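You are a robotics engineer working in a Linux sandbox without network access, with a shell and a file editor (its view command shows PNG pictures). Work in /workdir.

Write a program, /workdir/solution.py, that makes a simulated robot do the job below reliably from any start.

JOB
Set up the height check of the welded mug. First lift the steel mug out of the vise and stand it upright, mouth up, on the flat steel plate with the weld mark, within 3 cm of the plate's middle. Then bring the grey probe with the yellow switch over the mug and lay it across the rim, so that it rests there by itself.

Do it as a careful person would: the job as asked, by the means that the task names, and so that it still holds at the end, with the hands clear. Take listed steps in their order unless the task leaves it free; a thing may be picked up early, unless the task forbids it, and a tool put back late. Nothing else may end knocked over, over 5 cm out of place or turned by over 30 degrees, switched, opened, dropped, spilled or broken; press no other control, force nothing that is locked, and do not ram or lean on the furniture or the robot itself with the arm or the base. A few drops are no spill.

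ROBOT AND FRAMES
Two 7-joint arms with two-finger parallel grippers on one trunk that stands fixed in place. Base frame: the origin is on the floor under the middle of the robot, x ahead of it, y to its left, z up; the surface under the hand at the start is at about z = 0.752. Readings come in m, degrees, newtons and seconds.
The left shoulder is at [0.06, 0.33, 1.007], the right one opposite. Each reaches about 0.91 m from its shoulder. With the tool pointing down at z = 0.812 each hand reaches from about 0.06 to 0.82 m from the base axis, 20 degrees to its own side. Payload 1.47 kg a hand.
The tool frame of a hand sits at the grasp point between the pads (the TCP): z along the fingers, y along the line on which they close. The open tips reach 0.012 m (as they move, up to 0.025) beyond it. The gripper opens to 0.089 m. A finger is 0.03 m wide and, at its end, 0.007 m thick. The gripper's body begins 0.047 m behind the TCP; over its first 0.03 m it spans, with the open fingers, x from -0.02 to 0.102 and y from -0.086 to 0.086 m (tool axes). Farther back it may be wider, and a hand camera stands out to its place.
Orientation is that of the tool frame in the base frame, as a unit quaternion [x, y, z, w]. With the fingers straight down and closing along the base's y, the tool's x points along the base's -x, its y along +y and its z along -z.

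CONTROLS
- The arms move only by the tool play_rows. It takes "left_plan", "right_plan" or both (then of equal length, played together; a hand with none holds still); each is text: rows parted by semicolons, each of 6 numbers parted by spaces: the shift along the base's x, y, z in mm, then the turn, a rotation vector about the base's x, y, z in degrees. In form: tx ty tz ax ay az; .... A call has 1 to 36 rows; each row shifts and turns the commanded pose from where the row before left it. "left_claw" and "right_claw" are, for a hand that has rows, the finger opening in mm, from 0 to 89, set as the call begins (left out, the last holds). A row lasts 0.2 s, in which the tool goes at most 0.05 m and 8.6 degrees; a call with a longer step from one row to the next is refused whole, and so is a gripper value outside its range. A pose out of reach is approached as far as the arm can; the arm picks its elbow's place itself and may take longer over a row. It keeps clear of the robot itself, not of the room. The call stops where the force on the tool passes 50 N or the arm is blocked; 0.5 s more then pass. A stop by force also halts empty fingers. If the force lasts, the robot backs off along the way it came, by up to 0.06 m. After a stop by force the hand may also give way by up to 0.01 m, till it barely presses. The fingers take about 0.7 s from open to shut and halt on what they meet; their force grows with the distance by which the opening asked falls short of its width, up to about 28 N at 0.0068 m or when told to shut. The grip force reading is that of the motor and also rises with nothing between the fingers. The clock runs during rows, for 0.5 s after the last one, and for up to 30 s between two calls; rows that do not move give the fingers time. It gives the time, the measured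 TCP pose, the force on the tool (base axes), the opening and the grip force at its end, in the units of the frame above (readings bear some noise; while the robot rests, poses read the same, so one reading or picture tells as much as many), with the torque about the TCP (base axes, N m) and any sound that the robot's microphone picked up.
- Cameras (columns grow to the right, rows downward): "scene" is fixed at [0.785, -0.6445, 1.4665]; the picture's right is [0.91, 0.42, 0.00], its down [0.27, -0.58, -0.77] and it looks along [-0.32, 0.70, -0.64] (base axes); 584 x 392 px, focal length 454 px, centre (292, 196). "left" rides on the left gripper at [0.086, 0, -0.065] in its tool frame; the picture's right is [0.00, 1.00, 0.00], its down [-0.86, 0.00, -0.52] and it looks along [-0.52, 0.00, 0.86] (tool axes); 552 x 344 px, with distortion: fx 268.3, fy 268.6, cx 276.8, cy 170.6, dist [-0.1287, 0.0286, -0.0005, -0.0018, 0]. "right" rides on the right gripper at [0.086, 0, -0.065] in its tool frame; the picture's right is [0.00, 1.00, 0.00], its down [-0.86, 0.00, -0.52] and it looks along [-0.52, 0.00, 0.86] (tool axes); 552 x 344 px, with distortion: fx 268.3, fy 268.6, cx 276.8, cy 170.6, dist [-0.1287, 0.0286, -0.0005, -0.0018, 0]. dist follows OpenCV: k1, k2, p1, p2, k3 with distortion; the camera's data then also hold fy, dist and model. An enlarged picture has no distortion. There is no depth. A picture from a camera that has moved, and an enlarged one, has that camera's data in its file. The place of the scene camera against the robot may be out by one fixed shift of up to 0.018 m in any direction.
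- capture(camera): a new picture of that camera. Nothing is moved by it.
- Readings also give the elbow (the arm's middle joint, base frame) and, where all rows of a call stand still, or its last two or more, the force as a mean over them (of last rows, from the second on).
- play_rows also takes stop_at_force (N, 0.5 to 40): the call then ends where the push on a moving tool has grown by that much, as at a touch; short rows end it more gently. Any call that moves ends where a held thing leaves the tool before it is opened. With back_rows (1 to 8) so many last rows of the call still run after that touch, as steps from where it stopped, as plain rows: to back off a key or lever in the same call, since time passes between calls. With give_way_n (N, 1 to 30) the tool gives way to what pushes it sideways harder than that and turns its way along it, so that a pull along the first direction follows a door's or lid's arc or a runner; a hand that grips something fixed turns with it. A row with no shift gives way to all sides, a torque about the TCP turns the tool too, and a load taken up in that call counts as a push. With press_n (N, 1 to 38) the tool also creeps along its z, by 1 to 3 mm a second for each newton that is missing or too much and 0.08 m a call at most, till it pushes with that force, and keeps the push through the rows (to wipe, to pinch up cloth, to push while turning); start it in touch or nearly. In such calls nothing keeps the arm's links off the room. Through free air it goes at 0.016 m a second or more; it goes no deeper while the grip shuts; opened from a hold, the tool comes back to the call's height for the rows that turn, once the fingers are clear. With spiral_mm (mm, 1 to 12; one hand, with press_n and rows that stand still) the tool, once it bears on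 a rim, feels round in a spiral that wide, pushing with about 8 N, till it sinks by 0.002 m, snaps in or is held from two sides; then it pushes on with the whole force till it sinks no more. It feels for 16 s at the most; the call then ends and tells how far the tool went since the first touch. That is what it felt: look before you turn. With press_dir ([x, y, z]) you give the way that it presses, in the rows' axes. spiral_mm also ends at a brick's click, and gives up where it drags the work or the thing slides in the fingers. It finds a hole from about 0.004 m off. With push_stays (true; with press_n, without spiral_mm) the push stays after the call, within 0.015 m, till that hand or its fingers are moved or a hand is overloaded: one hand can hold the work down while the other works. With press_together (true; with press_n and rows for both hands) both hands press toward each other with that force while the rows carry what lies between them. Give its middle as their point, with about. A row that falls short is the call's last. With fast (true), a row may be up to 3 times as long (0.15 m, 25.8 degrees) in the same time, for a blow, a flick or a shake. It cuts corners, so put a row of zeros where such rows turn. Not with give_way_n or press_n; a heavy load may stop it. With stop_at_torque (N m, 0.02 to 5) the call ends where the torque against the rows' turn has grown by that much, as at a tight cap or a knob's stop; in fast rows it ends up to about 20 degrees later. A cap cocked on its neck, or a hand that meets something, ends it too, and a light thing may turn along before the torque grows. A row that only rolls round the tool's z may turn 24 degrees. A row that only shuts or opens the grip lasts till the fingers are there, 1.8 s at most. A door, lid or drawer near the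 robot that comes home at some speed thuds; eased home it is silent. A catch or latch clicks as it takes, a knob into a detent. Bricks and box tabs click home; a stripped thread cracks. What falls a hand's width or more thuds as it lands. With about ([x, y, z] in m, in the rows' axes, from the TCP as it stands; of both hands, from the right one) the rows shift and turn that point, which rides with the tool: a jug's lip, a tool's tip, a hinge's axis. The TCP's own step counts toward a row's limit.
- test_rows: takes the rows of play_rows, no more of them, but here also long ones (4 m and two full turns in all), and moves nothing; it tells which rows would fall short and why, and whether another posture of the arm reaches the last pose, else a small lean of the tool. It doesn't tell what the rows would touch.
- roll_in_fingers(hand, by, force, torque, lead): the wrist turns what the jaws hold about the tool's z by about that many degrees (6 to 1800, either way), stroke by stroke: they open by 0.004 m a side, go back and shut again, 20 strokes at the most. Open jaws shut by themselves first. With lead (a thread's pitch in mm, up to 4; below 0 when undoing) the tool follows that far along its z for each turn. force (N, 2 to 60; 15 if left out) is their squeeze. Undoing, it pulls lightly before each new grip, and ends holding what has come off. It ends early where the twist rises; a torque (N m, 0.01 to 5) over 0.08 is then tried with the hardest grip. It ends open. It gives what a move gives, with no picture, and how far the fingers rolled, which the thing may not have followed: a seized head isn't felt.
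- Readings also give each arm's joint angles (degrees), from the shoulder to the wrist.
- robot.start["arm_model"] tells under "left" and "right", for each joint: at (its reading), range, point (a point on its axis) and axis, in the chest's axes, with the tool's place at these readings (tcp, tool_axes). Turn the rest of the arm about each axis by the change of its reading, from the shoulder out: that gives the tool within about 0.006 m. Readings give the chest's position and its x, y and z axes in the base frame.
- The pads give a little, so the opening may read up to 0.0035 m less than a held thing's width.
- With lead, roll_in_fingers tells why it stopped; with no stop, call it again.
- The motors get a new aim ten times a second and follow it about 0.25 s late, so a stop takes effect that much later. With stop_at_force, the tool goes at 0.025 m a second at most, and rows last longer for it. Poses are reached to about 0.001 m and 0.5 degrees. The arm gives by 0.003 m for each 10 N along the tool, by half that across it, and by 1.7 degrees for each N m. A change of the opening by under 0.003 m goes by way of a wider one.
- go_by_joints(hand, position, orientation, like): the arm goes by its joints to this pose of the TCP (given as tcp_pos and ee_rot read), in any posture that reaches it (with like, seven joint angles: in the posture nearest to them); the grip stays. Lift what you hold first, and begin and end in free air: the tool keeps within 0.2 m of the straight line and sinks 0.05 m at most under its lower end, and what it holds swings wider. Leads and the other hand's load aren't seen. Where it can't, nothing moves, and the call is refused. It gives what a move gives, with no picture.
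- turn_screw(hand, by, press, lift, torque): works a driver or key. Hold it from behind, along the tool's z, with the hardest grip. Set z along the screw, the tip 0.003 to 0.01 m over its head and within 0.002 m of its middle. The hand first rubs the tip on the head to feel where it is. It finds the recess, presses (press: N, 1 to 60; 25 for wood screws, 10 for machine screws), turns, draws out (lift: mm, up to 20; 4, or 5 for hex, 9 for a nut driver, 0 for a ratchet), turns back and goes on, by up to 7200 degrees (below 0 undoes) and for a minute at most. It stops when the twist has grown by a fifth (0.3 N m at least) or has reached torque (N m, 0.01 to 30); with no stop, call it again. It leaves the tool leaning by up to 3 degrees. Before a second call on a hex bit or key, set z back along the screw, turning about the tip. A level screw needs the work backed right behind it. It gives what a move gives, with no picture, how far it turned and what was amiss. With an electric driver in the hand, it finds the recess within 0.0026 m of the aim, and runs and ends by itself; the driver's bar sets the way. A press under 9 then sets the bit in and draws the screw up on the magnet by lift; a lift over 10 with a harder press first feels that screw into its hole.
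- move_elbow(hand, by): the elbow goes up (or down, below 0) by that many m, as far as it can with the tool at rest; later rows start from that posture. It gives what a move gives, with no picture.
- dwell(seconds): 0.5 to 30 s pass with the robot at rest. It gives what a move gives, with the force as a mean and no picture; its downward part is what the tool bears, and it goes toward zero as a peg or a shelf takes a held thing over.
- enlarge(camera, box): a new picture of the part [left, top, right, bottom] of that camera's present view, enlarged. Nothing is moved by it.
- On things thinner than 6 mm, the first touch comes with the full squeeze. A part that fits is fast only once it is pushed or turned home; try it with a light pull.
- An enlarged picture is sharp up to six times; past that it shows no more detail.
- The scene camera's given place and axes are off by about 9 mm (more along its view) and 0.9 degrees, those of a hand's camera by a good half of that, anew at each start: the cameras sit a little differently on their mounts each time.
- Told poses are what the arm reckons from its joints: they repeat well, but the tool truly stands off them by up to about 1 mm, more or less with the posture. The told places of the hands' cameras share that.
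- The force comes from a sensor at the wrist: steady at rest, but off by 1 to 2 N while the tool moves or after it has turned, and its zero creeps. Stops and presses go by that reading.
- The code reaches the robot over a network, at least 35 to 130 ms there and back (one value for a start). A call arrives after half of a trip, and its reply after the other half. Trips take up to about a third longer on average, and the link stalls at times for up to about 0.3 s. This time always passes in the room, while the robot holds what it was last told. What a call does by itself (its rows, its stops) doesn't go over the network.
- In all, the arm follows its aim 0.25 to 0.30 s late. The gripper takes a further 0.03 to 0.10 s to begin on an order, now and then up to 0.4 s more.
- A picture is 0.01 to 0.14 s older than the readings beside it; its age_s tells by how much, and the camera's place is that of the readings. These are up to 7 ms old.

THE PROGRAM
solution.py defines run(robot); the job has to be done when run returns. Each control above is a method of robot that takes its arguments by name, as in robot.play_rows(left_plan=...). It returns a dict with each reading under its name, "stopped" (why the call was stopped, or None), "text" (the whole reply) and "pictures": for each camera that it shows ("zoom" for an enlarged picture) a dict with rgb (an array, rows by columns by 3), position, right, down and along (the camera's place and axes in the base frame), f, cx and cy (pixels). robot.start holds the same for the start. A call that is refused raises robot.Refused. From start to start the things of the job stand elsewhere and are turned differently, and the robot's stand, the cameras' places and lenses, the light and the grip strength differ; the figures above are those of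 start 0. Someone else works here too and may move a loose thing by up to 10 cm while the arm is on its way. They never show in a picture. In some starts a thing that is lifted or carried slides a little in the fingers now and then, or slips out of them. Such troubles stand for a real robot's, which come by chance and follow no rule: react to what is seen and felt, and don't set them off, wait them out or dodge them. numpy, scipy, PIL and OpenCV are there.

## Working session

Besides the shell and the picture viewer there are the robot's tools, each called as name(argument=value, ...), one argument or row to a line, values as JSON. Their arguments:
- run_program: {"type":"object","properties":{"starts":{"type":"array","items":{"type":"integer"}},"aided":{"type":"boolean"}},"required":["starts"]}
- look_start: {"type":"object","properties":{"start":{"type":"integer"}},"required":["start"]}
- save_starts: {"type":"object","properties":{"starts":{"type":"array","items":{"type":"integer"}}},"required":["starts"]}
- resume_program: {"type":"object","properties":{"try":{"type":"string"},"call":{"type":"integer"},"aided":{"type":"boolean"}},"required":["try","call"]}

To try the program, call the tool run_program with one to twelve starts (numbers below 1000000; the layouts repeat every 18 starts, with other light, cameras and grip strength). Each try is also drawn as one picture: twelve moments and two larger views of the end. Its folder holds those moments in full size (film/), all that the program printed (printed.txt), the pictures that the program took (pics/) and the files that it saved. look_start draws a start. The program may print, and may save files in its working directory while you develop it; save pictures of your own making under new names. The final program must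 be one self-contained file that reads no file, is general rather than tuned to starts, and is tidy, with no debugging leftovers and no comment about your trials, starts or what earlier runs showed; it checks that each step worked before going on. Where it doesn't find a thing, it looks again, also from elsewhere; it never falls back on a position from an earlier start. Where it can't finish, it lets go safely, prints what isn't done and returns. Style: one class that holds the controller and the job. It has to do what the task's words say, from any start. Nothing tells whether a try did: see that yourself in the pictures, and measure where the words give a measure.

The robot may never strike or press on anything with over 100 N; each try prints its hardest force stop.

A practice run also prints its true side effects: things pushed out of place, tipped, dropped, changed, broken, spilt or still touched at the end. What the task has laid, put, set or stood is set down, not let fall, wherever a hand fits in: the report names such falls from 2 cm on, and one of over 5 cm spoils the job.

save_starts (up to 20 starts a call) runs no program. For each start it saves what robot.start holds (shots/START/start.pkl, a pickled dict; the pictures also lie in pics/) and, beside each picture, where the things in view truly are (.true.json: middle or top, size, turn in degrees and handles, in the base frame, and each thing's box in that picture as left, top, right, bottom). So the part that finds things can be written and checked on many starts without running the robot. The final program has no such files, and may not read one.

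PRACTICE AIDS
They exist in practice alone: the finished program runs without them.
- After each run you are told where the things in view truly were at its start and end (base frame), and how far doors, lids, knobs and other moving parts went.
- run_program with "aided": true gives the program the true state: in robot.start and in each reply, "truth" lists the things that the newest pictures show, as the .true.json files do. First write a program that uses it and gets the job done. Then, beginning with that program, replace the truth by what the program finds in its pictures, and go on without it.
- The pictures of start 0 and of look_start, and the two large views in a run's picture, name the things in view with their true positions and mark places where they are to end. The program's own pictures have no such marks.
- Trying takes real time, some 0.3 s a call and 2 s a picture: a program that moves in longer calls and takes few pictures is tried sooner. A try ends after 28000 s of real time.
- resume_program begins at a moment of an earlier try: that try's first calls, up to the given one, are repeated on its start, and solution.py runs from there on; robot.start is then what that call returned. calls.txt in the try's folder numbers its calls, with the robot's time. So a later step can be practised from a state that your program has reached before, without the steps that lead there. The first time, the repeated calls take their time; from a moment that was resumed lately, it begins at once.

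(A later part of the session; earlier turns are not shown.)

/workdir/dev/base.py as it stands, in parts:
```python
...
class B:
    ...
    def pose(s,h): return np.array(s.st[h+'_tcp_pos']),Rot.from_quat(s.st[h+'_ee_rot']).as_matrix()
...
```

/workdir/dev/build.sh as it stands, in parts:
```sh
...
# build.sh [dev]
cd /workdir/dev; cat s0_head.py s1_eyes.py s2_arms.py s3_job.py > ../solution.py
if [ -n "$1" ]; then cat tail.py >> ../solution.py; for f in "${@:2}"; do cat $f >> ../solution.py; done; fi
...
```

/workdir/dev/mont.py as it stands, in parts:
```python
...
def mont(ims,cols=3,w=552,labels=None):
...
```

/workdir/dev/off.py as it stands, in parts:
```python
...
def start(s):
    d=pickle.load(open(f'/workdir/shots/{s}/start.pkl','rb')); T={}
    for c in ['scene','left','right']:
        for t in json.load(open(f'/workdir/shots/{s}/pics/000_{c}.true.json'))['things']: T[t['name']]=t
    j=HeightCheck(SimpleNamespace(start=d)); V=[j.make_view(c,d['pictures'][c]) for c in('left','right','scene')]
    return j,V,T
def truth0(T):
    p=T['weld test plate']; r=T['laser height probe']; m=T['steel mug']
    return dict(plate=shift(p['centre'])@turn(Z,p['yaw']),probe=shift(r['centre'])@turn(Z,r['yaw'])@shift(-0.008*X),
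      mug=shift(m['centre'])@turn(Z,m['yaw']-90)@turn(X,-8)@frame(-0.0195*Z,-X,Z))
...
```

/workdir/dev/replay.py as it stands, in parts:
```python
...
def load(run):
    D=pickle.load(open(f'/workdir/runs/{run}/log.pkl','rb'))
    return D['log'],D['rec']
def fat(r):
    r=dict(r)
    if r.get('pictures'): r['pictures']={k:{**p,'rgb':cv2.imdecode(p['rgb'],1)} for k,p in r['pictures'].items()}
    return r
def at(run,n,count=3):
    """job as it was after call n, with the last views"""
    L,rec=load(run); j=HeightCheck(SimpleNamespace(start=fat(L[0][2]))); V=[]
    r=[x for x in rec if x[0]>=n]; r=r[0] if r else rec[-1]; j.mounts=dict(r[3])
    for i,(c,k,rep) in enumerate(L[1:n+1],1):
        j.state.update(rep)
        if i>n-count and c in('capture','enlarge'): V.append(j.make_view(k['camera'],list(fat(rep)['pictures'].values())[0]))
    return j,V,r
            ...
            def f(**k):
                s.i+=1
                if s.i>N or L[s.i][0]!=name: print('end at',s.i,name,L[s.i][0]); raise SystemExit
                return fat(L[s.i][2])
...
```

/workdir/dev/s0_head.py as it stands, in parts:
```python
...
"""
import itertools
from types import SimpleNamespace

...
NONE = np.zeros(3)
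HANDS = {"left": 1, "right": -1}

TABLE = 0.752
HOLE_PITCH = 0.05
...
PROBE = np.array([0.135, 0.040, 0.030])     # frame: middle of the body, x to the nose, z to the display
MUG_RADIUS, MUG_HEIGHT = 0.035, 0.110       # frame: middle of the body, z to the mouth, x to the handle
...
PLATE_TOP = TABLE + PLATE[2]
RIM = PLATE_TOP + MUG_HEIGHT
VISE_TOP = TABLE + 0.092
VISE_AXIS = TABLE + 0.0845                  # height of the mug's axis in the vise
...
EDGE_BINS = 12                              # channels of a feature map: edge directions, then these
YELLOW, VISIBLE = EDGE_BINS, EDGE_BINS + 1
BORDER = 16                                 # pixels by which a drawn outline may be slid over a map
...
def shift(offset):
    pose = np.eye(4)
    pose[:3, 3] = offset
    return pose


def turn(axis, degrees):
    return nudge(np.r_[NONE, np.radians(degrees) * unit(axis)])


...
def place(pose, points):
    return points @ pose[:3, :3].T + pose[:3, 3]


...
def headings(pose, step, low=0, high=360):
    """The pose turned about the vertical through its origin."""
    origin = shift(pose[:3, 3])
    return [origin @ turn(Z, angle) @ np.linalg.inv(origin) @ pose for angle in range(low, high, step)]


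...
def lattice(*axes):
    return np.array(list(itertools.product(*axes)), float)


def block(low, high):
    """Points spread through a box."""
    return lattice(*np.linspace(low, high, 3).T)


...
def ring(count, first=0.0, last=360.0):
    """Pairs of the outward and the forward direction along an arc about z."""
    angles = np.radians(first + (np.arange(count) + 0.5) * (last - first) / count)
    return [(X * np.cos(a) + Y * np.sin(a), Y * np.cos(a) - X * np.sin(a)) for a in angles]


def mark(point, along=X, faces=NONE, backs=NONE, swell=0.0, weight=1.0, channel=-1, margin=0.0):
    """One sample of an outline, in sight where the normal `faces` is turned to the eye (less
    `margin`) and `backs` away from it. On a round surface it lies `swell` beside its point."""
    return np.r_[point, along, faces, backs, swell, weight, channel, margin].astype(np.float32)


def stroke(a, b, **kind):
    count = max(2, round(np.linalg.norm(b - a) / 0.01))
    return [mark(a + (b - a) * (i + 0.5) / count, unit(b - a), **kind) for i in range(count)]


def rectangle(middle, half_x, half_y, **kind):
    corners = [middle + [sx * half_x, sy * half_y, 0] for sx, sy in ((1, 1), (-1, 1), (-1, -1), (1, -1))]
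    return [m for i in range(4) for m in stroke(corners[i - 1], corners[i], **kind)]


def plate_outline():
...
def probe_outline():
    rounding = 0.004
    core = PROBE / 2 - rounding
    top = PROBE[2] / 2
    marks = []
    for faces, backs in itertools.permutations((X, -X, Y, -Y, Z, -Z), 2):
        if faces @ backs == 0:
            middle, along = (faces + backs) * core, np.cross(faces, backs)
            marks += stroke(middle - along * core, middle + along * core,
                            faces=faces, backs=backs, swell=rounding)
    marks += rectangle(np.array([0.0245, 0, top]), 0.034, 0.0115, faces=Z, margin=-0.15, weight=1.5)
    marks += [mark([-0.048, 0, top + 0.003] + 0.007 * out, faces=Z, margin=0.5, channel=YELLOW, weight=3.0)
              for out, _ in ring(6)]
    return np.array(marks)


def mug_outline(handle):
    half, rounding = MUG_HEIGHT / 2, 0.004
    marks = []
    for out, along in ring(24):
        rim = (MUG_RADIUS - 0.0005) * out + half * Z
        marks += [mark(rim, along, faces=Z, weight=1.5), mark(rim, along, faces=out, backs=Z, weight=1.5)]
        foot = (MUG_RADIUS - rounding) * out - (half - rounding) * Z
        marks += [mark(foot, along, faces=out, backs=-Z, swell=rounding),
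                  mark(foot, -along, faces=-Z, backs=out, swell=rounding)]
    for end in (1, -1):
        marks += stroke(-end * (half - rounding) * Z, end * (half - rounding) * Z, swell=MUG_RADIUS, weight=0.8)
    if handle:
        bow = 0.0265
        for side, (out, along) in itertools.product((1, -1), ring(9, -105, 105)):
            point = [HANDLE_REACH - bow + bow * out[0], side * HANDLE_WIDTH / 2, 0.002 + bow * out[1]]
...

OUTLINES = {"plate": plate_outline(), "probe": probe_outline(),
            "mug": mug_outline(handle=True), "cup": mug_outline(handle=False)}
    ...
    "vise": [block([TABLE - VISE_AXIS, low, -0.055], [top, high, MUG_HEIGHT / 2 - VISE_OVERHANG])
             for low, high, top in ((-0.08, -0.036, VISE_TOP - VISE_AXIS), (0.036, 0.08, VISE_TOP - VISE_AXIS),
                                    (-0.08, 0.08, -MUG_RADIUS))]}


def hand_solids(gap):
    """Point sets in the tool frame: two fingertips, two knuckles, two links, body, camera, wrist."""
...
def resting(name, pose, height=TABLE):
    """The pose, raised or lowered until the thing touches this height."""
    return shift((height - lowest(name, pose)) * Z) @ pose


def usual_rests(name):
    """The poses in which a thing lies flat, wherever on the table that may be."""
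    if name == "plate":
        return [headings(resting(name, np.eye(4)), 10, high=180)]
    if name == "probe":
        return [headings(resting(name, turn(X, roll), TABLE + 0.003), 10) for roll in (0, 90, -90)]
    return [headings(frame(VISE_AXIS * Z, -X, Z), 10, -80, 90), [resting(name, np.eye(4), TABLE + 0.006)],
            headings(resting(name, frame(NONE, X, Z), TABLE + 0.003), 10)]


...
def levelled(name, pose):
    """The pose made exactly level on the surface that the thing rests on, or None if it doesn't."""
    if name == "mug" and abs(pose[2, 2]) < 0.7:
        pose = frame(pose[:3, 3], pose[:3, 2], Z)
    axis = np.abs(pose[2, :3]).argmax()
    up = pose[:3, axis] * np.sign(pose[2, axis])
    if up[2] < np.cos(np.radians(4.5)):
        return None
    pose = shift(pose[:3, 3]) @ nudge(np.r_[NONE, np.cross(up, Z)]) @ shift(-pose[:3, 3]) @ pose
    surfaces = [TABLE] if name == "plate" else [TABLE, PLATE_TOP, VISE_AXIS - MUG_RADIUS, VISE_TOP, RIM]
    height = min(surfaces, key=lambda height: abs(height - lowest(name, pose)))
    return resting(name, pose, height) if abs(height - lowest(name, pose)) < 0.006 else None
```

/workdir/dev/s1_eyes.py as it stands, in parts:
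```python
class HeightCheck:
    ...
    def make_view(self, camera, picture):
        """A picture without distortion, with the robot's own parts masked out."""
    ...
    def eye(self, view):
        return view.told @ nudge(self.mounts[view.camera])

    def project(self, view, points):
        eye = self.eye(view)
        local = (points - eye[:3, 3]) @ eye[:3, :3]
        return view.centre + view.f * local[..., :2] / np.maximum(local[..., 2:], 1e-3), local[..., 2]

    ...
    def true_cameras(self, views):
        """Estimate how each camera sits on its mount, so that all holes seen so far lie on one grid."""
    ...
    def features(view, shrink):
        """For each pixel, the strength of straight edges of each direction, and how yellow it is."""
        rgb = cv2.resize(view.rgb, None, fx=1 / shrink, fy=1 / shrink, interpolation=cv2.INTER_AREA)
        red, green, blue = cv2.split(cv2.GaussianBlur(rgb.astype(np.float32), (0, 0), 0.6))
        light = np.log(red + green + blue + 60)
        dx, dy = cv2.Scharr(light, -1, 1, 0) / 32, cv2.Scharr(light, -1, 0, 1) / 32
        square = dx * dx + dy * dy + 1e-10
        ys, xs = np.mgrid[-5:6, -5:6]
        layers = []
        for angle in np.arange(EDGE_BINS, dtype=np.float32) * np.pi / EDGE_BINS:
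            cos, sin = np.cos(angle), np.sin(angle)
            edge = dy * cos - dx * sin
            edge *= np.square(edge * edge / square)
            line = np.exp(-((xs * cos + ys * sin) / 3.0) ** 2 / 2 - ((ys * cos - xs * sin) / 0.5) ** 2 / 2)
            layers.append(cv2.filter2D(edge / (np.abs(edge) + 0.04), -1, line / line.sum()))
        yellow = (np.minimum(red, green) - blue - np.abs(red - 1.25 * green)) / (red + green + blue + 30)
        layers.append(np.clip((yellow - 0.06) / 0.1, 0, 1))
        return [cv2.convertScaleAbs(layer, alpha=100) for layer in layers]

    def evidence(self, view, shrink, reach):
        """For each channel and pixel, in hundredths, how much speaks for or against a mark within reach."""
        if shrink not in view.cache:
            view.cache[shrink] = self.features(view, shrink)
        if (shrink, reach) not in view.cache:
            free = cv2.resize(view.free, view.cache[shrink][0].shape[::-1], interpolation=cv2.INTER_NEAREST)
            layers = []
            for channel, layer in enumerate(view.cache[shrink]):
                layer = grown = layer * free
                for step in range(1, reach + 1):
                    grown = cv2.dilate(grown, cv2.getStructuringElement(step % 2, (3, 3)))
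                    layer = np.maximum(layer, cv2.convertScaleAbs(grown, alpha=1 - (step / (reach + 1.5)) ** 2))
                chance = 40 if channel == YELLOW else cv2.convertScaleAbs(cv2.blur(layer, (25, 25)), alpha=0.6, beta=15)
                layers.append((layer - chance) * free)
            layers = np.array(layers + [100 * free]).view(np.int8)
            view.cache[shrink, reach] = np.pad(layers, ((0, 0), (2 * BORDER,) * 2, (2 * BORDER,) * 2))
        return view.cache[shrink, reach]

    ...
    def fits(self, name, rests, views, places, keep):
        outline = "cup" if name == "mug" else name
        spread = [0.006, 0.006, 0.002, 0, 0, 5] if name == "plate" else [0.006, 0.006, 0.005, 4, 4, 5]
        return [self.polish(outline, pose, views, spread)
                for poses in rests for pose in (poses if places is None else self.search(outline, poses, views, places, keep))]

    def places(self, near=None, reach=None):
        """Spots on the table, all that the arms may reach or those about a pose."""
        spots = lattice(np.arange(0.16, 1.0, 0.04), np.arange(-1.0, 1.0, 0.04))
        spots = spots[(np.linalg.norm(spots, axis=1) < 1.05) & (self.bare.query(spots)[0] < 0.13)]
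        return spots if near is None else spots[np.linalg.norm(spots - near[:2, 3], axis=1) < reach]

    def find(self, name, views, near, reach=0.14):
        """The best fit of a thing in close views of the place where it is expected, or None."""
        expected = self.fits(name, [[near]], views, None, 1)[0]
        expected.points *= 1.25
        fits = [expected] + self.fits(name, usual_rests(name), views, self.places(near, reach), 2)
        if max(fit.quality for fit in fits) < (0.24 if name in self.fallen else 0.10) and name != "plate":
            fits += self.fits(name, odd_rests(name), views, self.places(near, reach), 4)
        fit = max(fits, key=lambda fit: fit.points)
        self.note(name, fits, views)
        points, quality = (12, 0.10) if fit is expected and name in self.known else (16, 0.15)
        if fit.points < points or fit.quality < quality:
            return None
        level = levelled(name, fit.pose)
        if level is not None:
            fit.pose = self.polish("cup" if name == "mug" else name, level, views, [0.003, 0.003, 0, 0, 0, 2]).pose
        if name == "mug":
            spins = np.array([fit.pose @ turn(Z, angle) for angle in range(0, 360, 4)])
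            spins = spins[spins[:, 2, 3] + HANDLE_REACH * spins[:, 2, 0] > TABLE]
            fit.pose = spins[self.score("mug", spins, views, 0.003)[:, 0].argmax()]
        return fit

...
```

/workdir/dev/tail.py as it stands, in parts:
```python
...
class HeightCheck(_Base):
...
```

View /tmp/m.png

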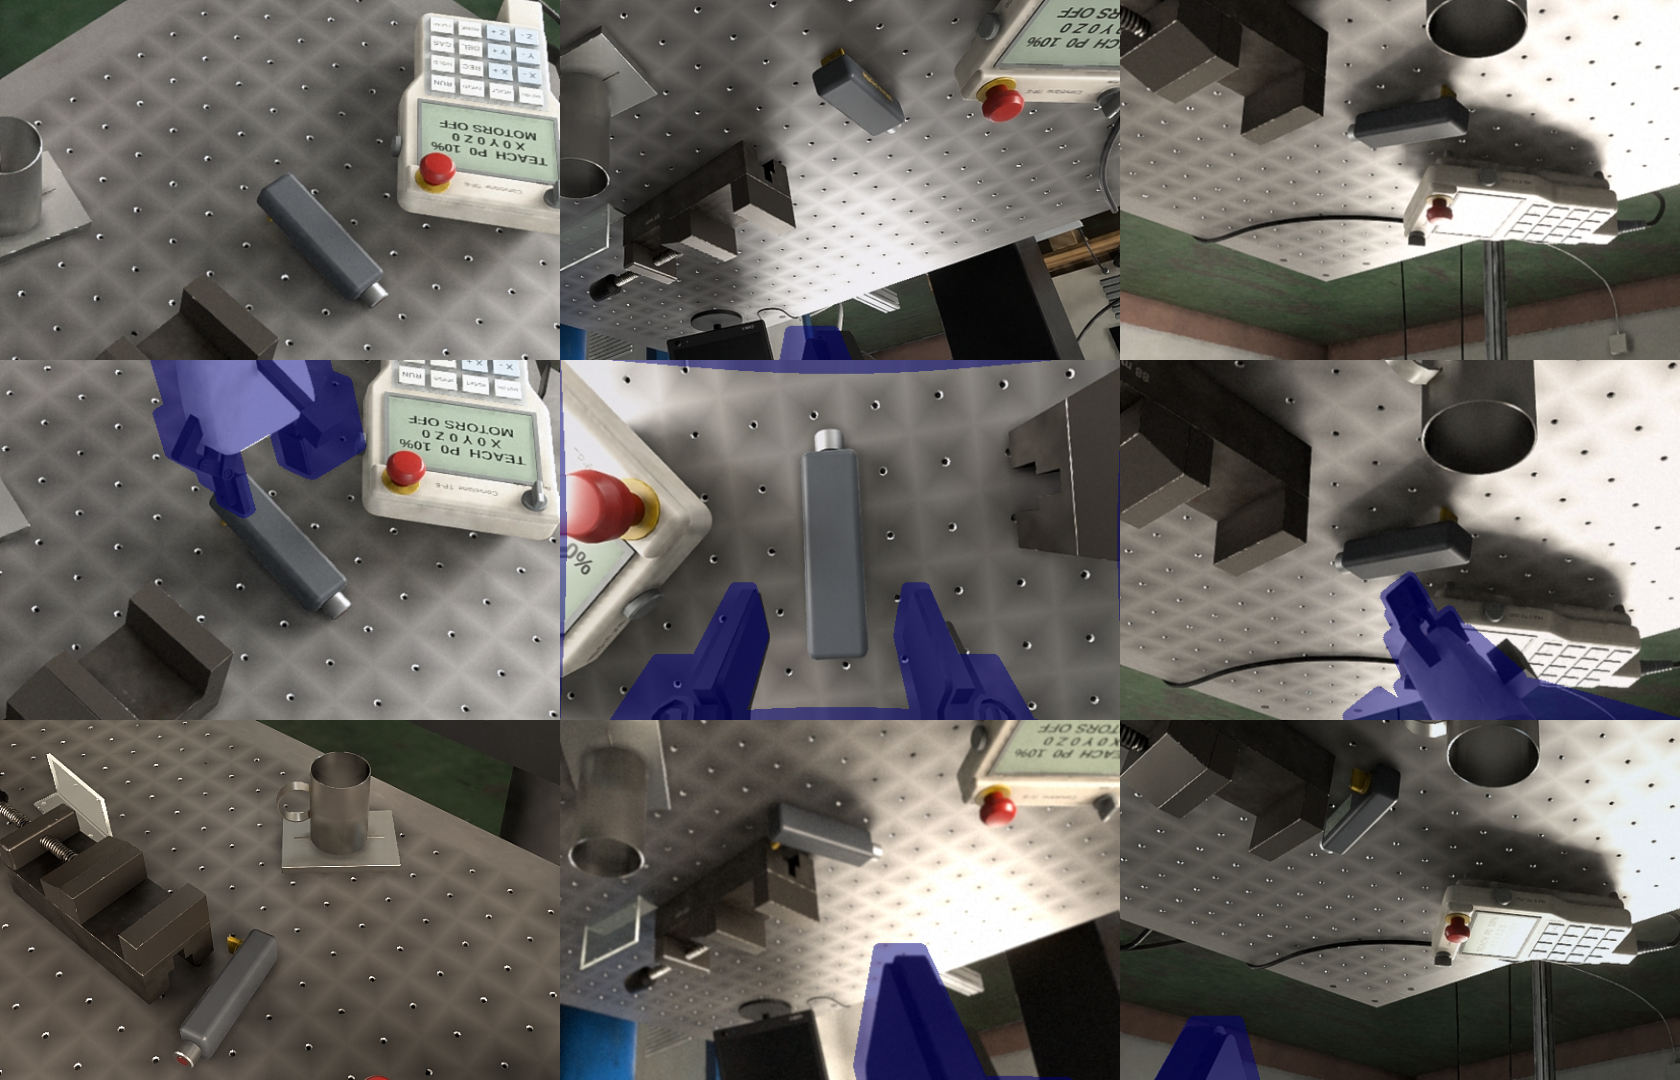

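```bash
cd /workdir/dev && cat > t6.py <<'EOF'
from replay import *
def blue(v):
    r,g,b=cv2.split(cv2.GaussianBlur(v.rgb.astype(np.float32),(0,0),1.5))
    t=(b-r)/(b+r+20); 
    mid=(g>40)&(g<220)&(v.free>0)
    return t-np.median(t[mid])
ims=[]
for run,n in (('014_start11',84),('014_start11',157),('014_start3',85),('014_start0',61),('014_start4',61),('014_start12',61)):
    j,V,r=at(run,n)
    for v in V:
        m=np.clip(128+blue(v)*1000,0,255).astype(np.uint8)
        ims.append(cv2.resize(m,(420,270)))
cv2.imwrite('/tmp/m.png',np.vstack([np.hstack(ims[i:i+3]) for i in range(0,18,3)]))
# numbers on all saved starts
for s in range(0,37):
    j,V,T=start(s); j.true_cameras(V); G=truth0(T); out=[]
    for v in V:
        t=blue(v); P=G['probe']; e=place(np.linalg.inv(P),j.eye(v)[:3,3])
        pts=lattice(np.linspace(-.05,.05,6),[np.sign(e[1])*.02],[0]) if abs(e[1])>0.15 else lattice([-.025,-.018],[-.01,.01],[.015])
        u,d=j.project(v,place(P,pts)); u=u.round().astype(int)
        tab=lattice(np.arange(.5,.9,.02),np.arange(-.1,.15,.02),[TABLE]); w,_=j.project(v,tab); w=w.round().astype(int)
        ok=lambda u:u[(u>=0).all(1)&(u[:,0]<t.shape[1])&(u[:,1]<t.shape[0])]
        u,w=ok(u),ok(w); u=u[v.free[u[:,1],u[:,0]]>0]
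        if len(u) and len(w): out.append('%s %.0f(%d) tab %.0f..%.0f'%(v.camera[0],1000*np.median(t[u[:,1],u[:,0]]),np.median(v.rgb[u[:,1],u[:,0]]),*(1000*np.percentile(t[w[:,1],w[:,0]],[25,85]))))
    if s%2==0: print(s,' | '.join(out))
EOF
python t6.py
```

```text
Traceback (most recent call last):
  File "/workdir/dev/t6.py", line 13, in <module>
    cv2.imwrite('/tmp/m.png',np.vstack([np.hstack(ims[i:i+3]) for i in range(0,18,3)]))
                             ~~~~~~~~~^^^^^^^^^^^^^^^^^^^^^^^^^^^^^^^^^^^^^^^^^^^^^^^^
ValueError: all the input array dimensions except for the concatenation axis must match exactly, but along dimension 1, the array at index 0 has size 1260 and the array at index 5 has size 420
```

View /tmp/m.png

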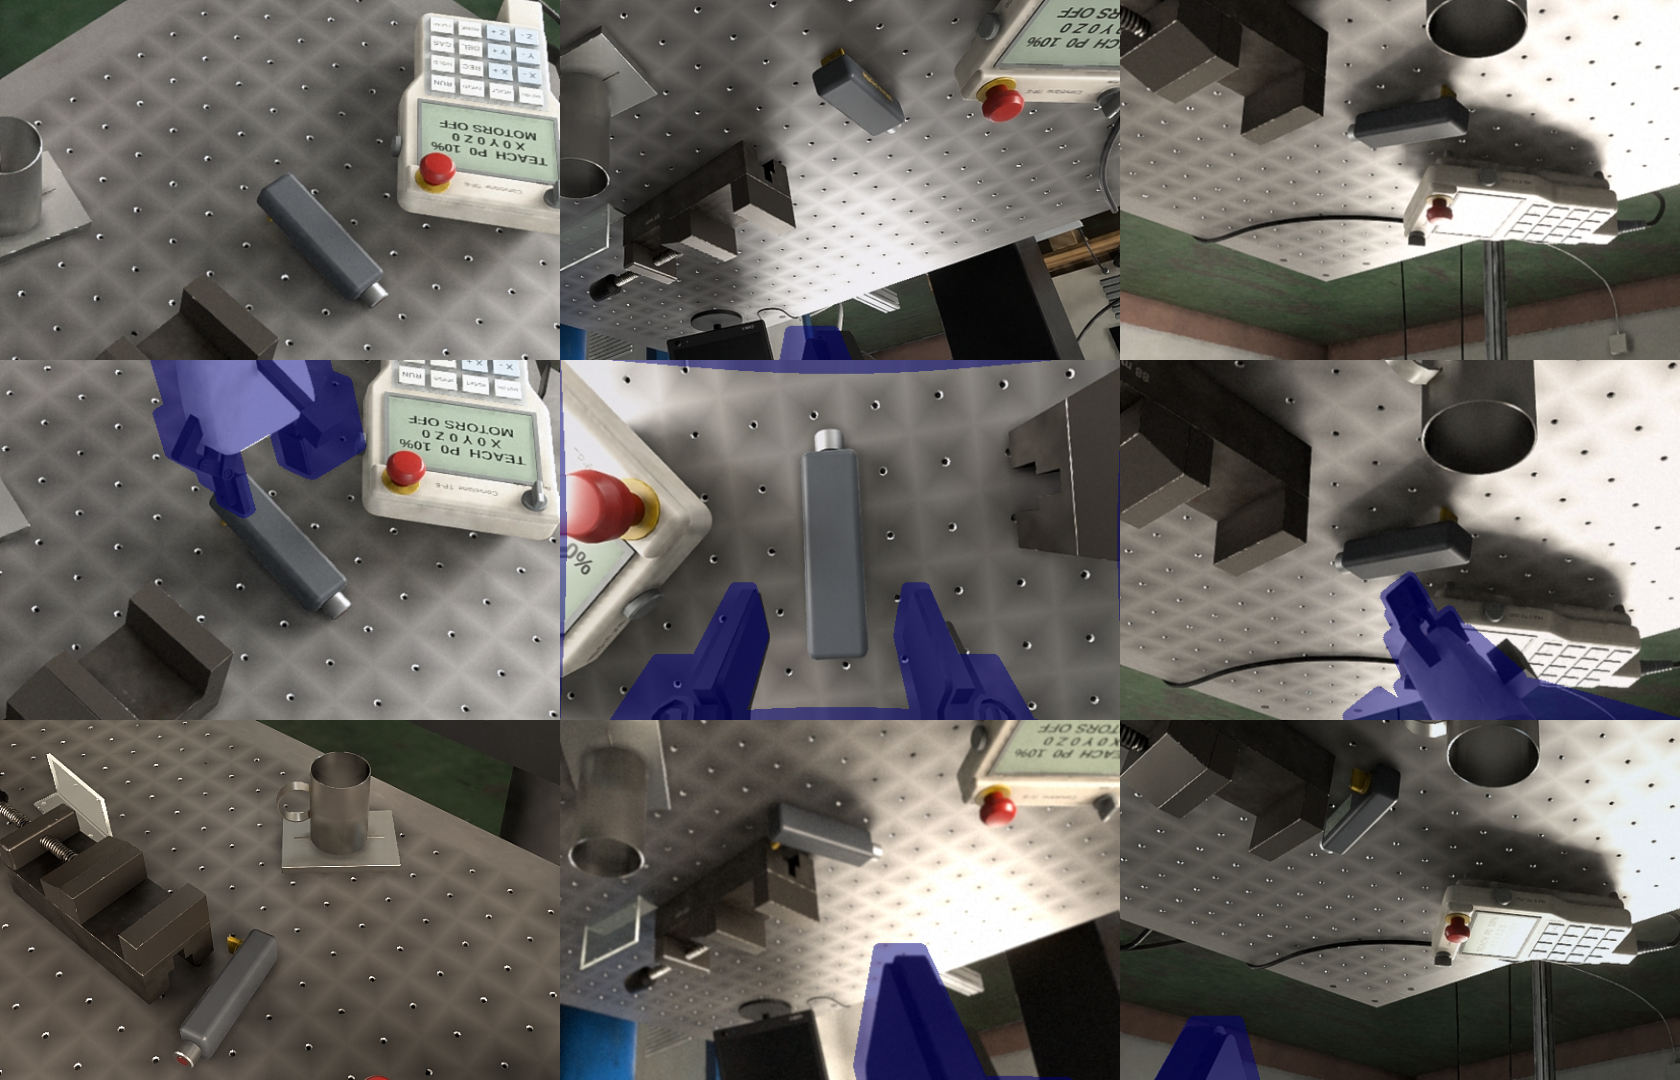

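```bash
cd /workdir/dev && sed -i "s#cv2.imwrite('/tmp/m.png',np.vstack.*#cv2.imwrite('/tmp/m.png',mont([cv2.cvtColor(i,cv2.COLOR_GRAY2BGR) for i in ims],cols=4,w=300))#" t6.py && python t6.py
```

```text
0 l -6(101) tab -6..3 | s -42(40) tab -4..2
2 l -115(98) tab -5..10 | r -46(43) tab -6..12 | s -4(70) tab -5..11
4 l 16(106) tab -4..7 | r -25(50) tab -4..7 | s -56(64) tab -9..7
6 l -159(126) tab -7..3 | s 54(67) tab -5..2
8 l 33(139) tab -3..10 | r 57(38) tab 0..20 | s 32(101) tab -1..5
10 l 25(97) tab -7..6 | s 52(81) tab -7..4
12 l 21(79) tab -7..0 | r -58(43) tab -10..5 | s -101(44) tab -5..2
14 l -49(73) tab -13..4 | r -128(49) tab -24..5 | s -7(58) tab -24..-1
16 l 26(83) tab -4..9 | s 62(85) tab -12..3
18 l -13(77) tab -7..5 | s -29(98) tab -6..3
20 l -45(108) tab -2..9 | s 65(59) tab -8..5
22 l -10(84) tab -5..5 | r -25(43) tab -8..6 | s -38(38) tab -12..1
24 l -17(116) tab -4..4 | s 38(118) tab -6..3
26 l 34(89) tab -4..12 | r -39(31) tab -9..6 | s -13(56) tab -5..5
28 l -8(107) tab -4..7 | r -37(47) tab -8..6 | s -101(35) tab -6..2
30 l -37(85) tab -7..2 | s 55(69) tab -3..3
32 l 4(78) tab -16..2 | r -137(60) tab -23..-1 | s -106(60) tab -13..2
34 l -94(93) tab -7..3 | r 6(28) tab -10..11 | s -87(39) tab -12..2
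36 l -6(104) tab -6..6 | s 56(63) tab -7..3
```

View /tmp/m.png

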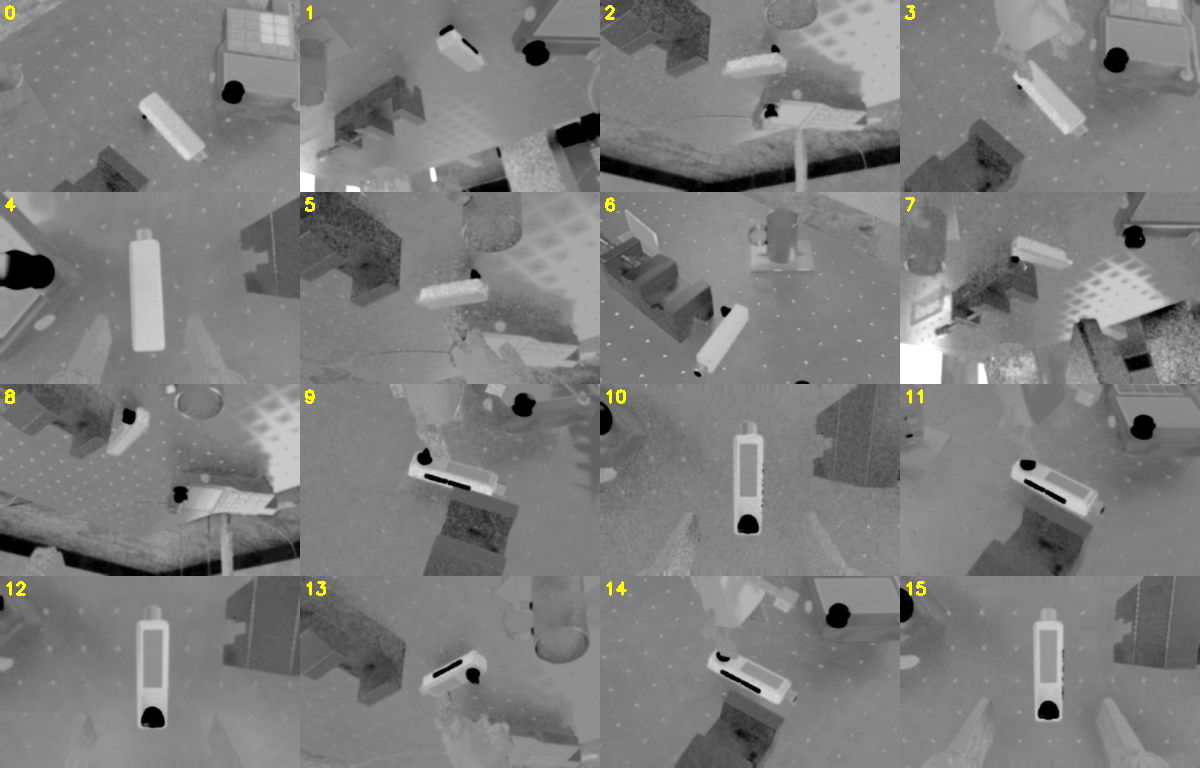

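```bash
cd /workdir/dev && python - <<'EOF'
from replay import *
T={}
for run in ('016_start0','014_start0','014_start11'):
    L,rec=load(run)
    if run!='016_start0': continue
    for c,k,r in L[:3]:
        for t in r.get('truth') or []: T[t['name']]=t
for n,t in T.items():
    if 'key' in n: print(n,t['centre'],end='; ')
    else: print(t)
# top-down rectified views at height of pendant top
L,rec=load('016_start0'); j,V,_=at('014_start0',0)
j=HeightCheck(SimpleNamespace(start=fat(L[0][2]))); j.true_cameras(list(j.first_views.values()))
j.state.update(L[2][2]); v=j.make_view('left',fat(L[2][2])['pictures']['left']); j.true_cameras([v])
P=shift(T['teach pendant']['centre'])@turn(Z,T['teach pendant']['yaw'])
for n,t in T.items():
    if 'pend' in n or 'key' in n: print(n,(place(np.linalg.inv(P),np.array(t['centre']))*1000).round(),end='; ')
cv2.imwrite('/tmp/m.png',cv2.resize(v.rgb[:,:,::-1],None,fx=2,fy=2))
EOF
```

```text
Traceback (most recent call last):
  File "<stdin>", line 4, in <module>
  File "/workdir/dev/replay.py", line 3, in load
    D=pickle.load(open(f'/workdir/runs/{run}/log.pkl','rb'))
                  ~~~~^^^^^^^^^^^^^^^^^^^^^^^^^^^^^^^^^^^^^
FileNotFoundError: [Errno 2] No such file or directory: '/workdir/runs/016_start0/log.pkl'
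```

View /tmp/m.png

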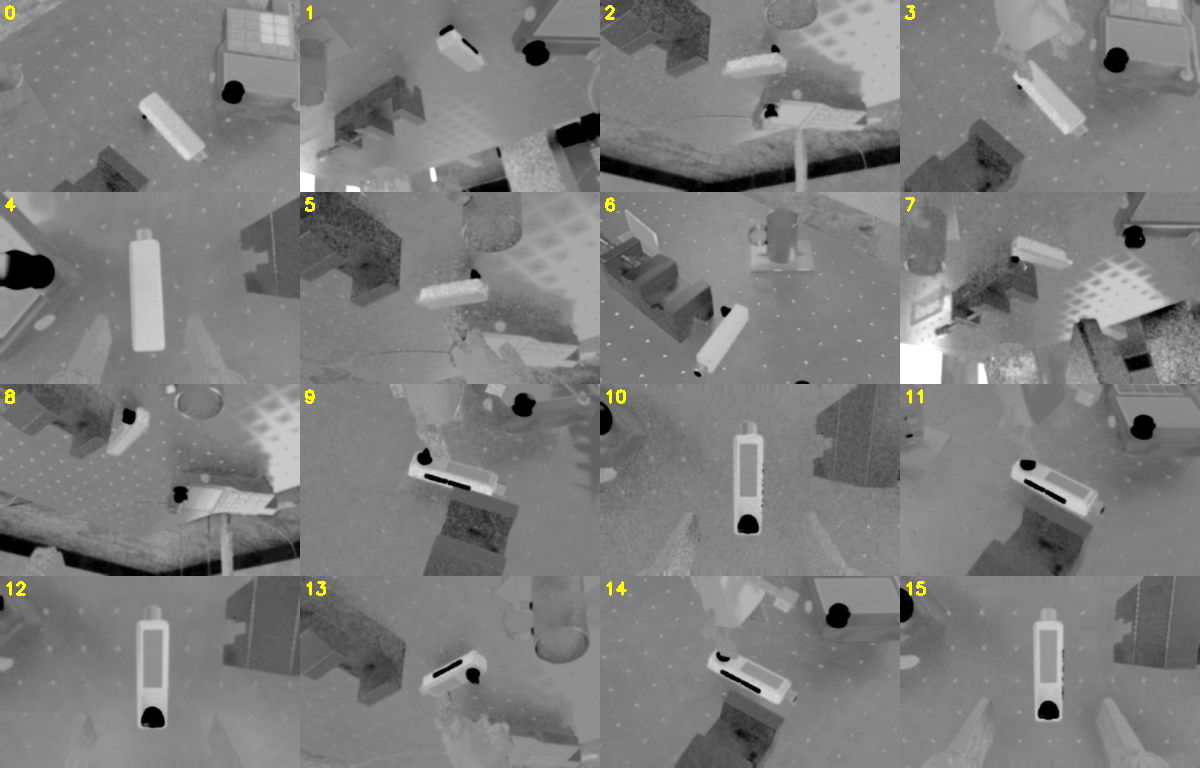

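```bash
cd /workdir/dev && cat > t7.py <<'EOF'
from replay import *
T={}
run='014_start11'; L,rec=load(run)
for c,k,r in L:
    for t in r.get('truth') or []: T[t['name']]=t
for n,t in T.items():
    if 'pendant' in n or 'vise' in n or 'guard' in n: print(n,{k:v for k,v in t.items() if k in('centre','size','yaw','foot_top_z','handles','top')})
P=shift(T['teach pendant']['centre'])@turn(Z,T['teach pendant']['yaw'])
for n,t in T.items():
    if 'pend' in n or 'key' in n: print(n,(place(np.linalg.inv(P),np.array(t['centre']))*1000).round(),end='; ')
def rect(j,v,F,z,half,step=0.001):
    xs,ys=np.meshgrid(np.arange(-half[0],half[0],step),-np.arange(-half[1],half[1],step))
    W=place(F,np.dstack([xs,ys,0*xs])); W[...,2]=z
    u,d=j.project(v,W); im=cv2.remap(v.rgb[:,:,::-1].copy(),u.astype(np.float32),None,cv2.INTER_LINEAR)
    for a in np.arange(-0.2,0.21,0.05):
        cv2.line(im,(int((a+half[0])/step),0),(int((a+half[0])/step),999),(0,0,255) if abs(a)<1e-6 else (0,160,255),1); cv2.line(im,(0,int((a+half[1])/step)),(999,int((a+half[1])/step)),(0,0,255) if abs(a)<1e-6 else (0,160,255),1)
    return im
ims=[]
for n in (81,100,139):
    j,V,r=at(run,n,6 if n==81 else 3)
    for v in V:
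        u,d=j.project(v,P[:3,3])
        if 0<u[0]<v.rgb.shape[1] and 0<u[1]<v.rgb.shape[0]: ims.append(rect(j,v,P,0.810,(0.22,0.17)))
print(len(ims)); cv2.imwrite('/tmp/m2.png',mont(ims[:6],cols=3,w=440))
EOF
python t7.py
```

```text
vise jaw {'centre': [0.795, -0.105, 0.822]}
machine vise {'centre': [0.795, -0.099, 0.798], 'size': [0.238, 0.088, 0.092], 'yaw': -90.0, 'foot_top_z': [0.752, 0.844]}
clear spatter guard {'centre': [0.722, -0.269, 0.787], 'size': [0.13, 0.038, 0.07], 'yaw': -96.0, 'foot_top_z': [0.752, 0.822]}
vise screw {'centre': [0.795, -0.283, 0.821], 'handles': [[0.795, -0.321, 0.821]]}
pendant stop button {'centre': [0.81, 0.271, 0.836], 'handles': [[0.81, 0.271, 0.84]]}
pendant enabling button {'centre': [0.755, 0.295, 0.796], 'handles': [[0.752, 0.293, 0.796]]}
pendant mode switch {'centre': [0.901, 0.338, 0.826], 'handles': [[0.901, 0.338, 0.832]]}
teach pendant {'centre': [0.756, 0.438, 0.785], 'size': [0.172, 0.368, 0.067], 'yaw': -142.0, 'foot_top_z': [0.752, 0.819]}
pendant stop button [ 60. 165.  51.]; pendant enabling button [ 89. 112.  11.]; RUN key [47. 31. 27.]; pendant mode switch [-53. 168.  41.]; teach pendant [ 0. -0.  0.]; SPEED key [18. 31. 27.]; HOLD key [47.  4. 27.]; REC key [18.  4. 27.]; RESET key [-11.  31.  27.]; GAS key [ 47. -26.  27.]; HOME key [ 18. -53.  27.]; CLEAR key [ 47. -53.  27.]; Z plus key [-11. -53.  27.]; Z minus key [-40. -54.  27.]; DEL key [ 18. -26.  27.]; Y plus key [-10. -25.  27.]; Y minus key [-40. -25.  27.]; X plus key [-11.   4.  27.]; X minus key [-40.   4.  27.]; MOTOR key [-40.  32.  27.]; 5
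```

View /tmp/m2.png

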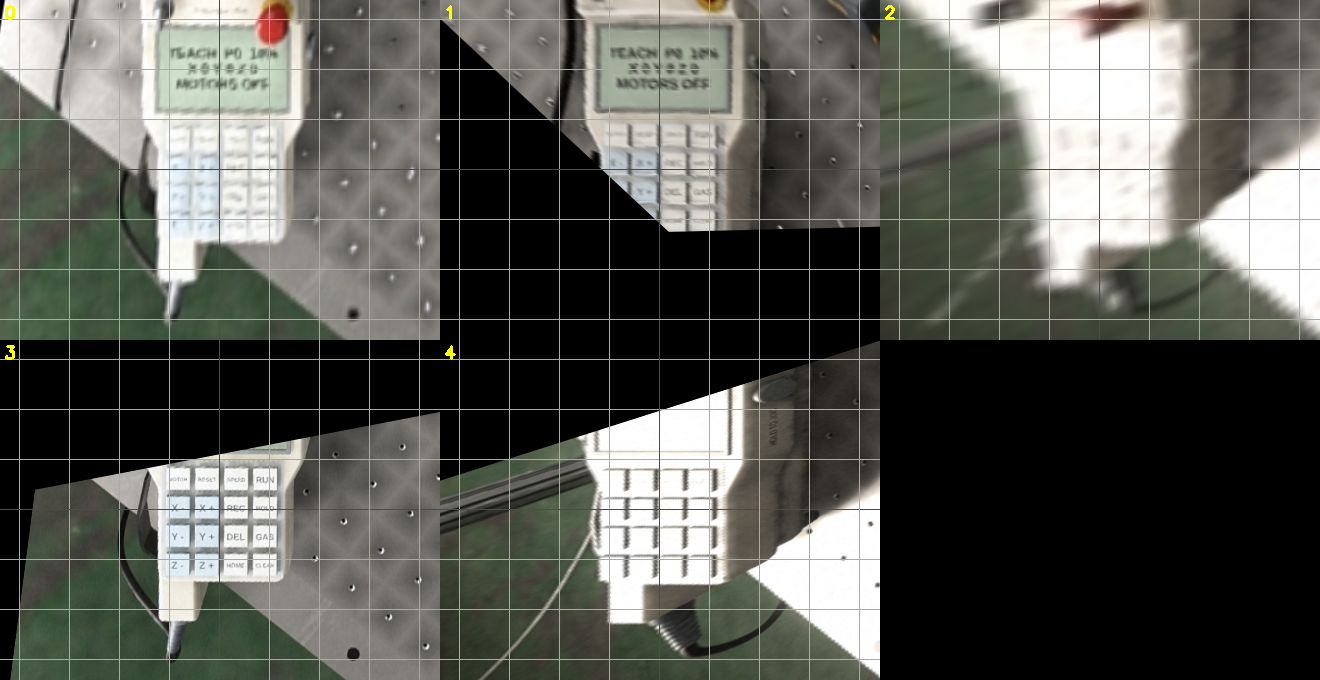

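```bash
cd /workdir/dev && python - <<'EOF'
p='s0_head.py'; s=open(p).read()
s=s.replace("import itertools\n","import functools\nimport heapq\nimport itertools\n")
s=s.replace("YELLOW, VISIBLE = EDGE_BINS, EDGE_BINS + 1","YELLOW, SLATE, VISIBLE = range(EDGE_BINS, EDGE_BINS + 3)")
s=s.replace('''              for out, _ in ring(6)]
    return np.array(marks)
''','''              for out, _ in ring(6)]
    for faces, across in ((-Z, Y), (Y, Z), (-Y, Z)):
        marks += [mark((faces + side * across + x * X) * PROBE / 2, faces=faces, margin=-0.2, channel=SLATE, weight=0.7)
                  for side in (-0.55, 0.55) for x in np.linspace(-0.85, 0.85, 6)]
    nose, tip = PROBE[0] / 2 * X, (PROBE[0] / 2 + 0.016) * X
    marks += [m for a, b in ((nose, tip), (tip, nose)) for m in stroke(a, b, faces=X, margin=0.6, swell=0.009)]
    return np.array(marks)


def pendant_outline():
    """The teach pendant, which is only kept clear of. Frame: on the table under its display, y to its stop button."""
    face = 0.058 * Z
    marks = rectangle(face, 0.064, 0.042, weight=1.5) + rectangle(face - 0.112 * Y, 0.064, 0.062)
    for side in (1, -1):
        marks += stroke(face + [side * 0.080, -0.050, 0], face + [side * 0.080, 0.080, 0])
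    marks += [mark([0.056, 0.064, 0.069] + 0.014 * out, faces=out, channel=YELLOW, weight=3.0) for out, _ in ring(6)]
    return np.array(marks)
''')
s=s.replace('''OUTLINES = {"plate": plate_outline(), "probe": probe_outline(),''','''OUTLINES = {"plate": plate_outline(), "probe": probe_outline(), "pendant": pendant_outline(),''')
s=s.replace('''             for low, high, top in ((-0.08, -0.036, VISE_TOP - VISE_AXIS), (0.036, 0.08, VISE_TOP - VISE_AXIS),
                                    (-0.08, 0.08, -MUG_RADIUS))]}


def hand_solids(gap):''','''             for low, high, top in ((-0.28, -0.036, VISE_TOP - VISE_AXIS), (0.036, 0.06, VISE_TOP - VISE_AXIS),
                                    (-0.06, 0.06, -MUG_RADIUS))],
    "pendant": [block([-0.082, -0.055, 0], [0.088, 0.085, 0.067]), block([-0.066, -0.176, 0], [0.066, -0.055, 0.062]),
                block([0.036, 0.044, 0.067], [0.076, 0.084, 0.095]), block([-0.07, 0.054, 0.067], [-0.044, 0.08, 0.085])]}


def spacing(points, solids):
    """The least distance of the points from the box about a solid; either may be a stack."""
    low, high = solids.min(axis=-2, keepdims=True), solids.max(axis=-2, keepdims=True)
    return np.linalg.norm(points - np.clip(points, low, high), axis=-1).min(axis=-1)


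@functools.cache
def hand_solids(gap):''')
s=s.replace('''    if name == "probe":
        return [headings(resting(name, turn(X, roll), TABLE + 0.003), 10) for roll in (0, 90, -90)]
''','''    if name == "pendant":
        return [headings(resting(name, np.eye(4)), 6)]
    if name == "probe":
        turns = [turn(X, roll) for roll in (0, 90, -90)] + [turn(Y, 9) @ turn(X, 180)]
        return [headings(resting(name, pose, TABLE + 0.002), 10) for pose in turns]
''')
s=s.replace('''    if up[2] < np.cos(np.radians(4.5)):''','''    if up[2] < np.cos(np.radians(4.5)) or (name == "probe" and pose[2, 2] < -0.7):''')
s=s.replace('''surfaces = [TABLE] if name == "plate" else [TABLE, PLATE_TOP, VISE_AXIS - MUG_RADIUS, VISE_TOP, RIM]''','''surfaces = [TABLE, PLATE_TOP, VISE_AXIS - MUG_RADIUS, VISE_TOP, RIM] if name in CARRIED else [TABLE]''')
s=s.replace('''HANDS = {"left": 1, "right": -1}
''','''HANDS = {"left": 1, "right": -1}
CARRIED = ("probe", "mug")
''')
open(p,'w').write(s)

p='s1_eyes.py'; s=open(p).read()
s=s.replace('''the strength of straight edges of each direction, and how yellow it is."""''','''the strength of straight edges of each direction, how yellow and how slate grey it is."""''')
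s=s.replace('''        layers.append(np.clip((yellow - 0.06) / 0.1, 0, 1))
''','''        cool = cv2.GaussianBlur((blue - red) / (blue + red + 20), (0, 0), 1.2)
        usual = np.median(cool[np.abs(green - 130) <= max(90, np.abs(green - 130).min())])
        layers += [np.clip((yellow - 0.06) / 0.1, 0, 1), np.clip((cool - usual - 0.02) / 0.035, 0, 1) * (green < 190)]
''')
s=s.replace("chance = 40 if channel == YELLOW else","chance = 40 if channel >= EDGE_BINS else")
s=s.replace('''spread = [0.006, 0.006, 0.002, 0, 0, 5] if name == "plate" else [0.006, 0.006, 0.005, 4, 4, 5]''','''spread = [0.006, 0.006, 0.005, 4, 4, 5] if name in CARRIED else [0.006, 0.006, 0.002, 0, 0, 5]''')
s=s.replace('''if max(fit.quality for fit in fits) < (0.24 if name in self.fallen else 0.10) and name != "plate":''','''if name in CARRIED and max(fit.quality for fit in fits) < (0.24 if name in self.fallen else 0.10):''')
open(p,'w').write(s)
EOF
cat > t8.py <<'EOF'
# re-run the probe searches of a logged try with the present model
from replay import *
def tpose(T):
    p=T['probe']; return np.array(p['centre'])
for run in sys.argv[1:]:
    L,rec=load(run); seen=0
    j0=HeightCheck(SimpleNamespace(start=fat(L[0][2]))); j0.true_cameras(list(j0.first_views.values()))
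    for n,name,fits,mounts,T in rec:
        if name not in('probe','seek probe') or seen>13: continue
        cnt=0
        while cnt<3 and L[n-cnt][0] in('capture','enlarge') and (cnt==0 or L[n-cnt][1]['camera']!=L[n][1]['camera']): cnt+=1
        if cnt<2: continue
        seen+=1
        j,V,_=at(run,n,cnt); j.bare=j0.bare; c=tpose(T); t=time.time()
        F=j.fits('probe',usual_rests('probe'),V,j.places(shift(c),0.4 if 'seek' in name else 0.2),2); F.sort(key=lambda f:-f.points)
        print(run,n,name,len(V),'tilt',T['probe']['tilt'],'%.1fs'%(time.time()-t),' '.join('%.0f/%.2f@%d,%d'%(f.points,f.quality,1000*np.linalg.norm(place(f.pose,0.008*X)-c),np.degrees(np.arccos(np.clip(f.pose[2,2],-1,1)))) for f in F[:6]),flush=True)
EOF
python t8.py 014_start11 014_start3
```

```text
014_start11 7 seek probe 3 tilt 0 2.6s 70/0.31@1,1 41/0.21@20,78 39/0.19@11,93 33/0.18@10,80 28/0.12@44,2 25/0.14@84,89
014_start11 10 probe 3 tilt 0 1.2s 83/0.33@2,0 40/0.19@4,82 36/0.15@8,90 26/0.16@17,179 26/0.11@37,4 24/0.13@14,162
014_start11 61 probe 3 tilt 0 1.2s 67/0.28@2,2 24/0.15@8,90 21/0.13@17,175 20/0.11@83,2 20/0.09@9,88 15/0.09@12,162
014_start11 66 probe 3 tilt 0 1.2s 63/0.28@1,2 24/0.16@7,91 22/0.14@89,5 19/0.12@16,175 16/0.08@10,86 12/0.09@111,90
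014_start11 84 probe 3 tilt 171 1.2s 35/0.22@3,173 29/0.18@16,171 24/0.13@17,91 18/0.10@26,95 16/0.09@11,97 13/0.05@2,10
014_start11 84 seek probe 3 tilt 171 2.5s 35/0.21@3,173 29/0.18@16,171 24/0.13@17,91 16/0.09@11,97 15/0.08@10,94 13/0.05@1,10
014_start11 86 probe 2 tilt 171 0.8s 7/0.13@185,5 5/0.08@180,4 0/0.02@157,172 0/0.03@183,169 0/0.00@176,84 0/0.01@150,91
014_start11 88 probe 2 tilt 171 0.9s 3/0.07@218,90 2/0.04@223,1 1/0.04@216,90 1/0.08@171,89 1/0.03@211,1 1/0.06@179,172
014_start11 91 probe 3 tilt 171 1.3s 33/0.20@0,169 30/0.19@15,171 25/0.14@3,94 23/0.13@17,91 17/0.09@23,94 11/0.05@1,10
014_start11 100 probe 3 tilt 171 1.3s 7/0.11@171,3 6/0.09@171,9 2/0.03@168,90 1/0.04@164,89 1/0.04@196,90 0/0.02@165,171
014_start11 103 seek probe 3 tilt 171 2.6s 27/0.24@2,169 20/0.18@14,93 19/0.18@2,91 19/0.17@11,175 17/0.09@4,9 13/0.07@14,91
014_start11 105 probe 2 tilt 171 0.9s 28/0.22@6,173 25/0.22@2,93 24/0.21@16,93 22/0.19@14,175 13/0.07@2,9 8/0.06@20,93
014_start11 108 probe 3 tilt 171 1.3s 3/0.09@225,1 2/0.07@188,92 2/0.08@216,170 1/0.02@189,88 0/0.02@168,0 0/0.01@177,170
014_start11 110 probe 2 tilt 171 0.9s 28/0.22@5,174 25/0.22@16,93 25/0.23@2,94 20/0.18@14,175 12/0.07@1,10 10/0.09@19,91
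014_start3 7 seek probe 3 tilt 0 2.7s 86/0.35@2,0 44/0.22@17,80 32/0.14@7,87 30/0.13@15,2 23/0.11@70,86 23/0.12@12,160
014_start3 10 probe 3 tilt 0 1.3s 86/0.34@2,0 85/0.34@2,0 40/0.19@4,82 34/0.15@6,85 27/0.17@17,174 23/0.12@11,161
014_start3 61 probe 3 tilt 0 1.3s 86/0.35@1,1 39/0.19@9,91 34/0.16@4,84 26/0.16@16,175 25/0.16@89,91 25/0.12@113,6
014_start3 66 probe 3 tilt 0 1.3s 76/0.34@1,1 39/0.20@10,90 33/0.17@13,87 27/0.20@109,86 26/0.21@94,87 21/0.11@114,5
014_start3 85 probe 3 tilt 90 1.3s 54/0.27@2,87 30/0.13@17,2 26/0.18@18,173 23/0.12@18,99 23/0.14@12,171 19/0.11@28,95
014_start3 97 probe 3 tilt 90 1.3s 55/0.28@3,86 29/0.12@16,3 28/0.18@18,173 24/0.13@16,99 22/0.14@10,171 19/0.11@27,94
014_start3 109 probe 3 tilt 90 1.3s 55/0.27@2,86 28/0.11@16,3 24/0.16@20,174 24/0.13@16,98 23/0.14@12,171 17/0.10@34,90
014_start3 121 probe 3 tilt 90 1.3s 55/0.27@2,86 30/0.12@16,3 27/0.18@18,173 23/0.14@12,171 23/0.12@16,98 18/0.10@36,89
014_start3 133 probe 3 tilt 90 1.3s 55/0.28@2,86 29/0.12@16,2 27/0.18@18,173 23/0.14@12,171 17/0.10@33,89 15/0.07@17,93
014_start3 145 probe 3 tilt 90 1.3s 52/0.26@3,86 29/0.12@16,3 24/0.16@20,173 23/0.14@12,171 23/0.12@17,99 18/0.10@33,89
014_start3 157 probe 3 tilt 90 1.3s 55/0.28@2,87 29/0.12@16,2 27/0.18@17,173 24/0.13@16,98 23/0.10@28,15 22/0.14@12,171
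014_start3 165 probe 3 tilt 90 1.3s 57/0.27@2,84 33/0.18@12,96 28/0.16@21,95 28/0.11@17,4 28/0.18@113,95 25/0.15@12,170
014_start3 170 probe 3 tilt 90 1.3s 52/0.30@1,87 23/0.16@14,169 22/0.15@11,90 22/0.10@19,5 18/0.14@19,172 17/0.12@107,90
014_start3 188 probe 3 tilt 90 1.2s 53/0.29@1,89 24/0.11@10,10 23/0.16@18,177 19/0.11@26,90 16/0.12@15,164 14/0.08@113,87
```

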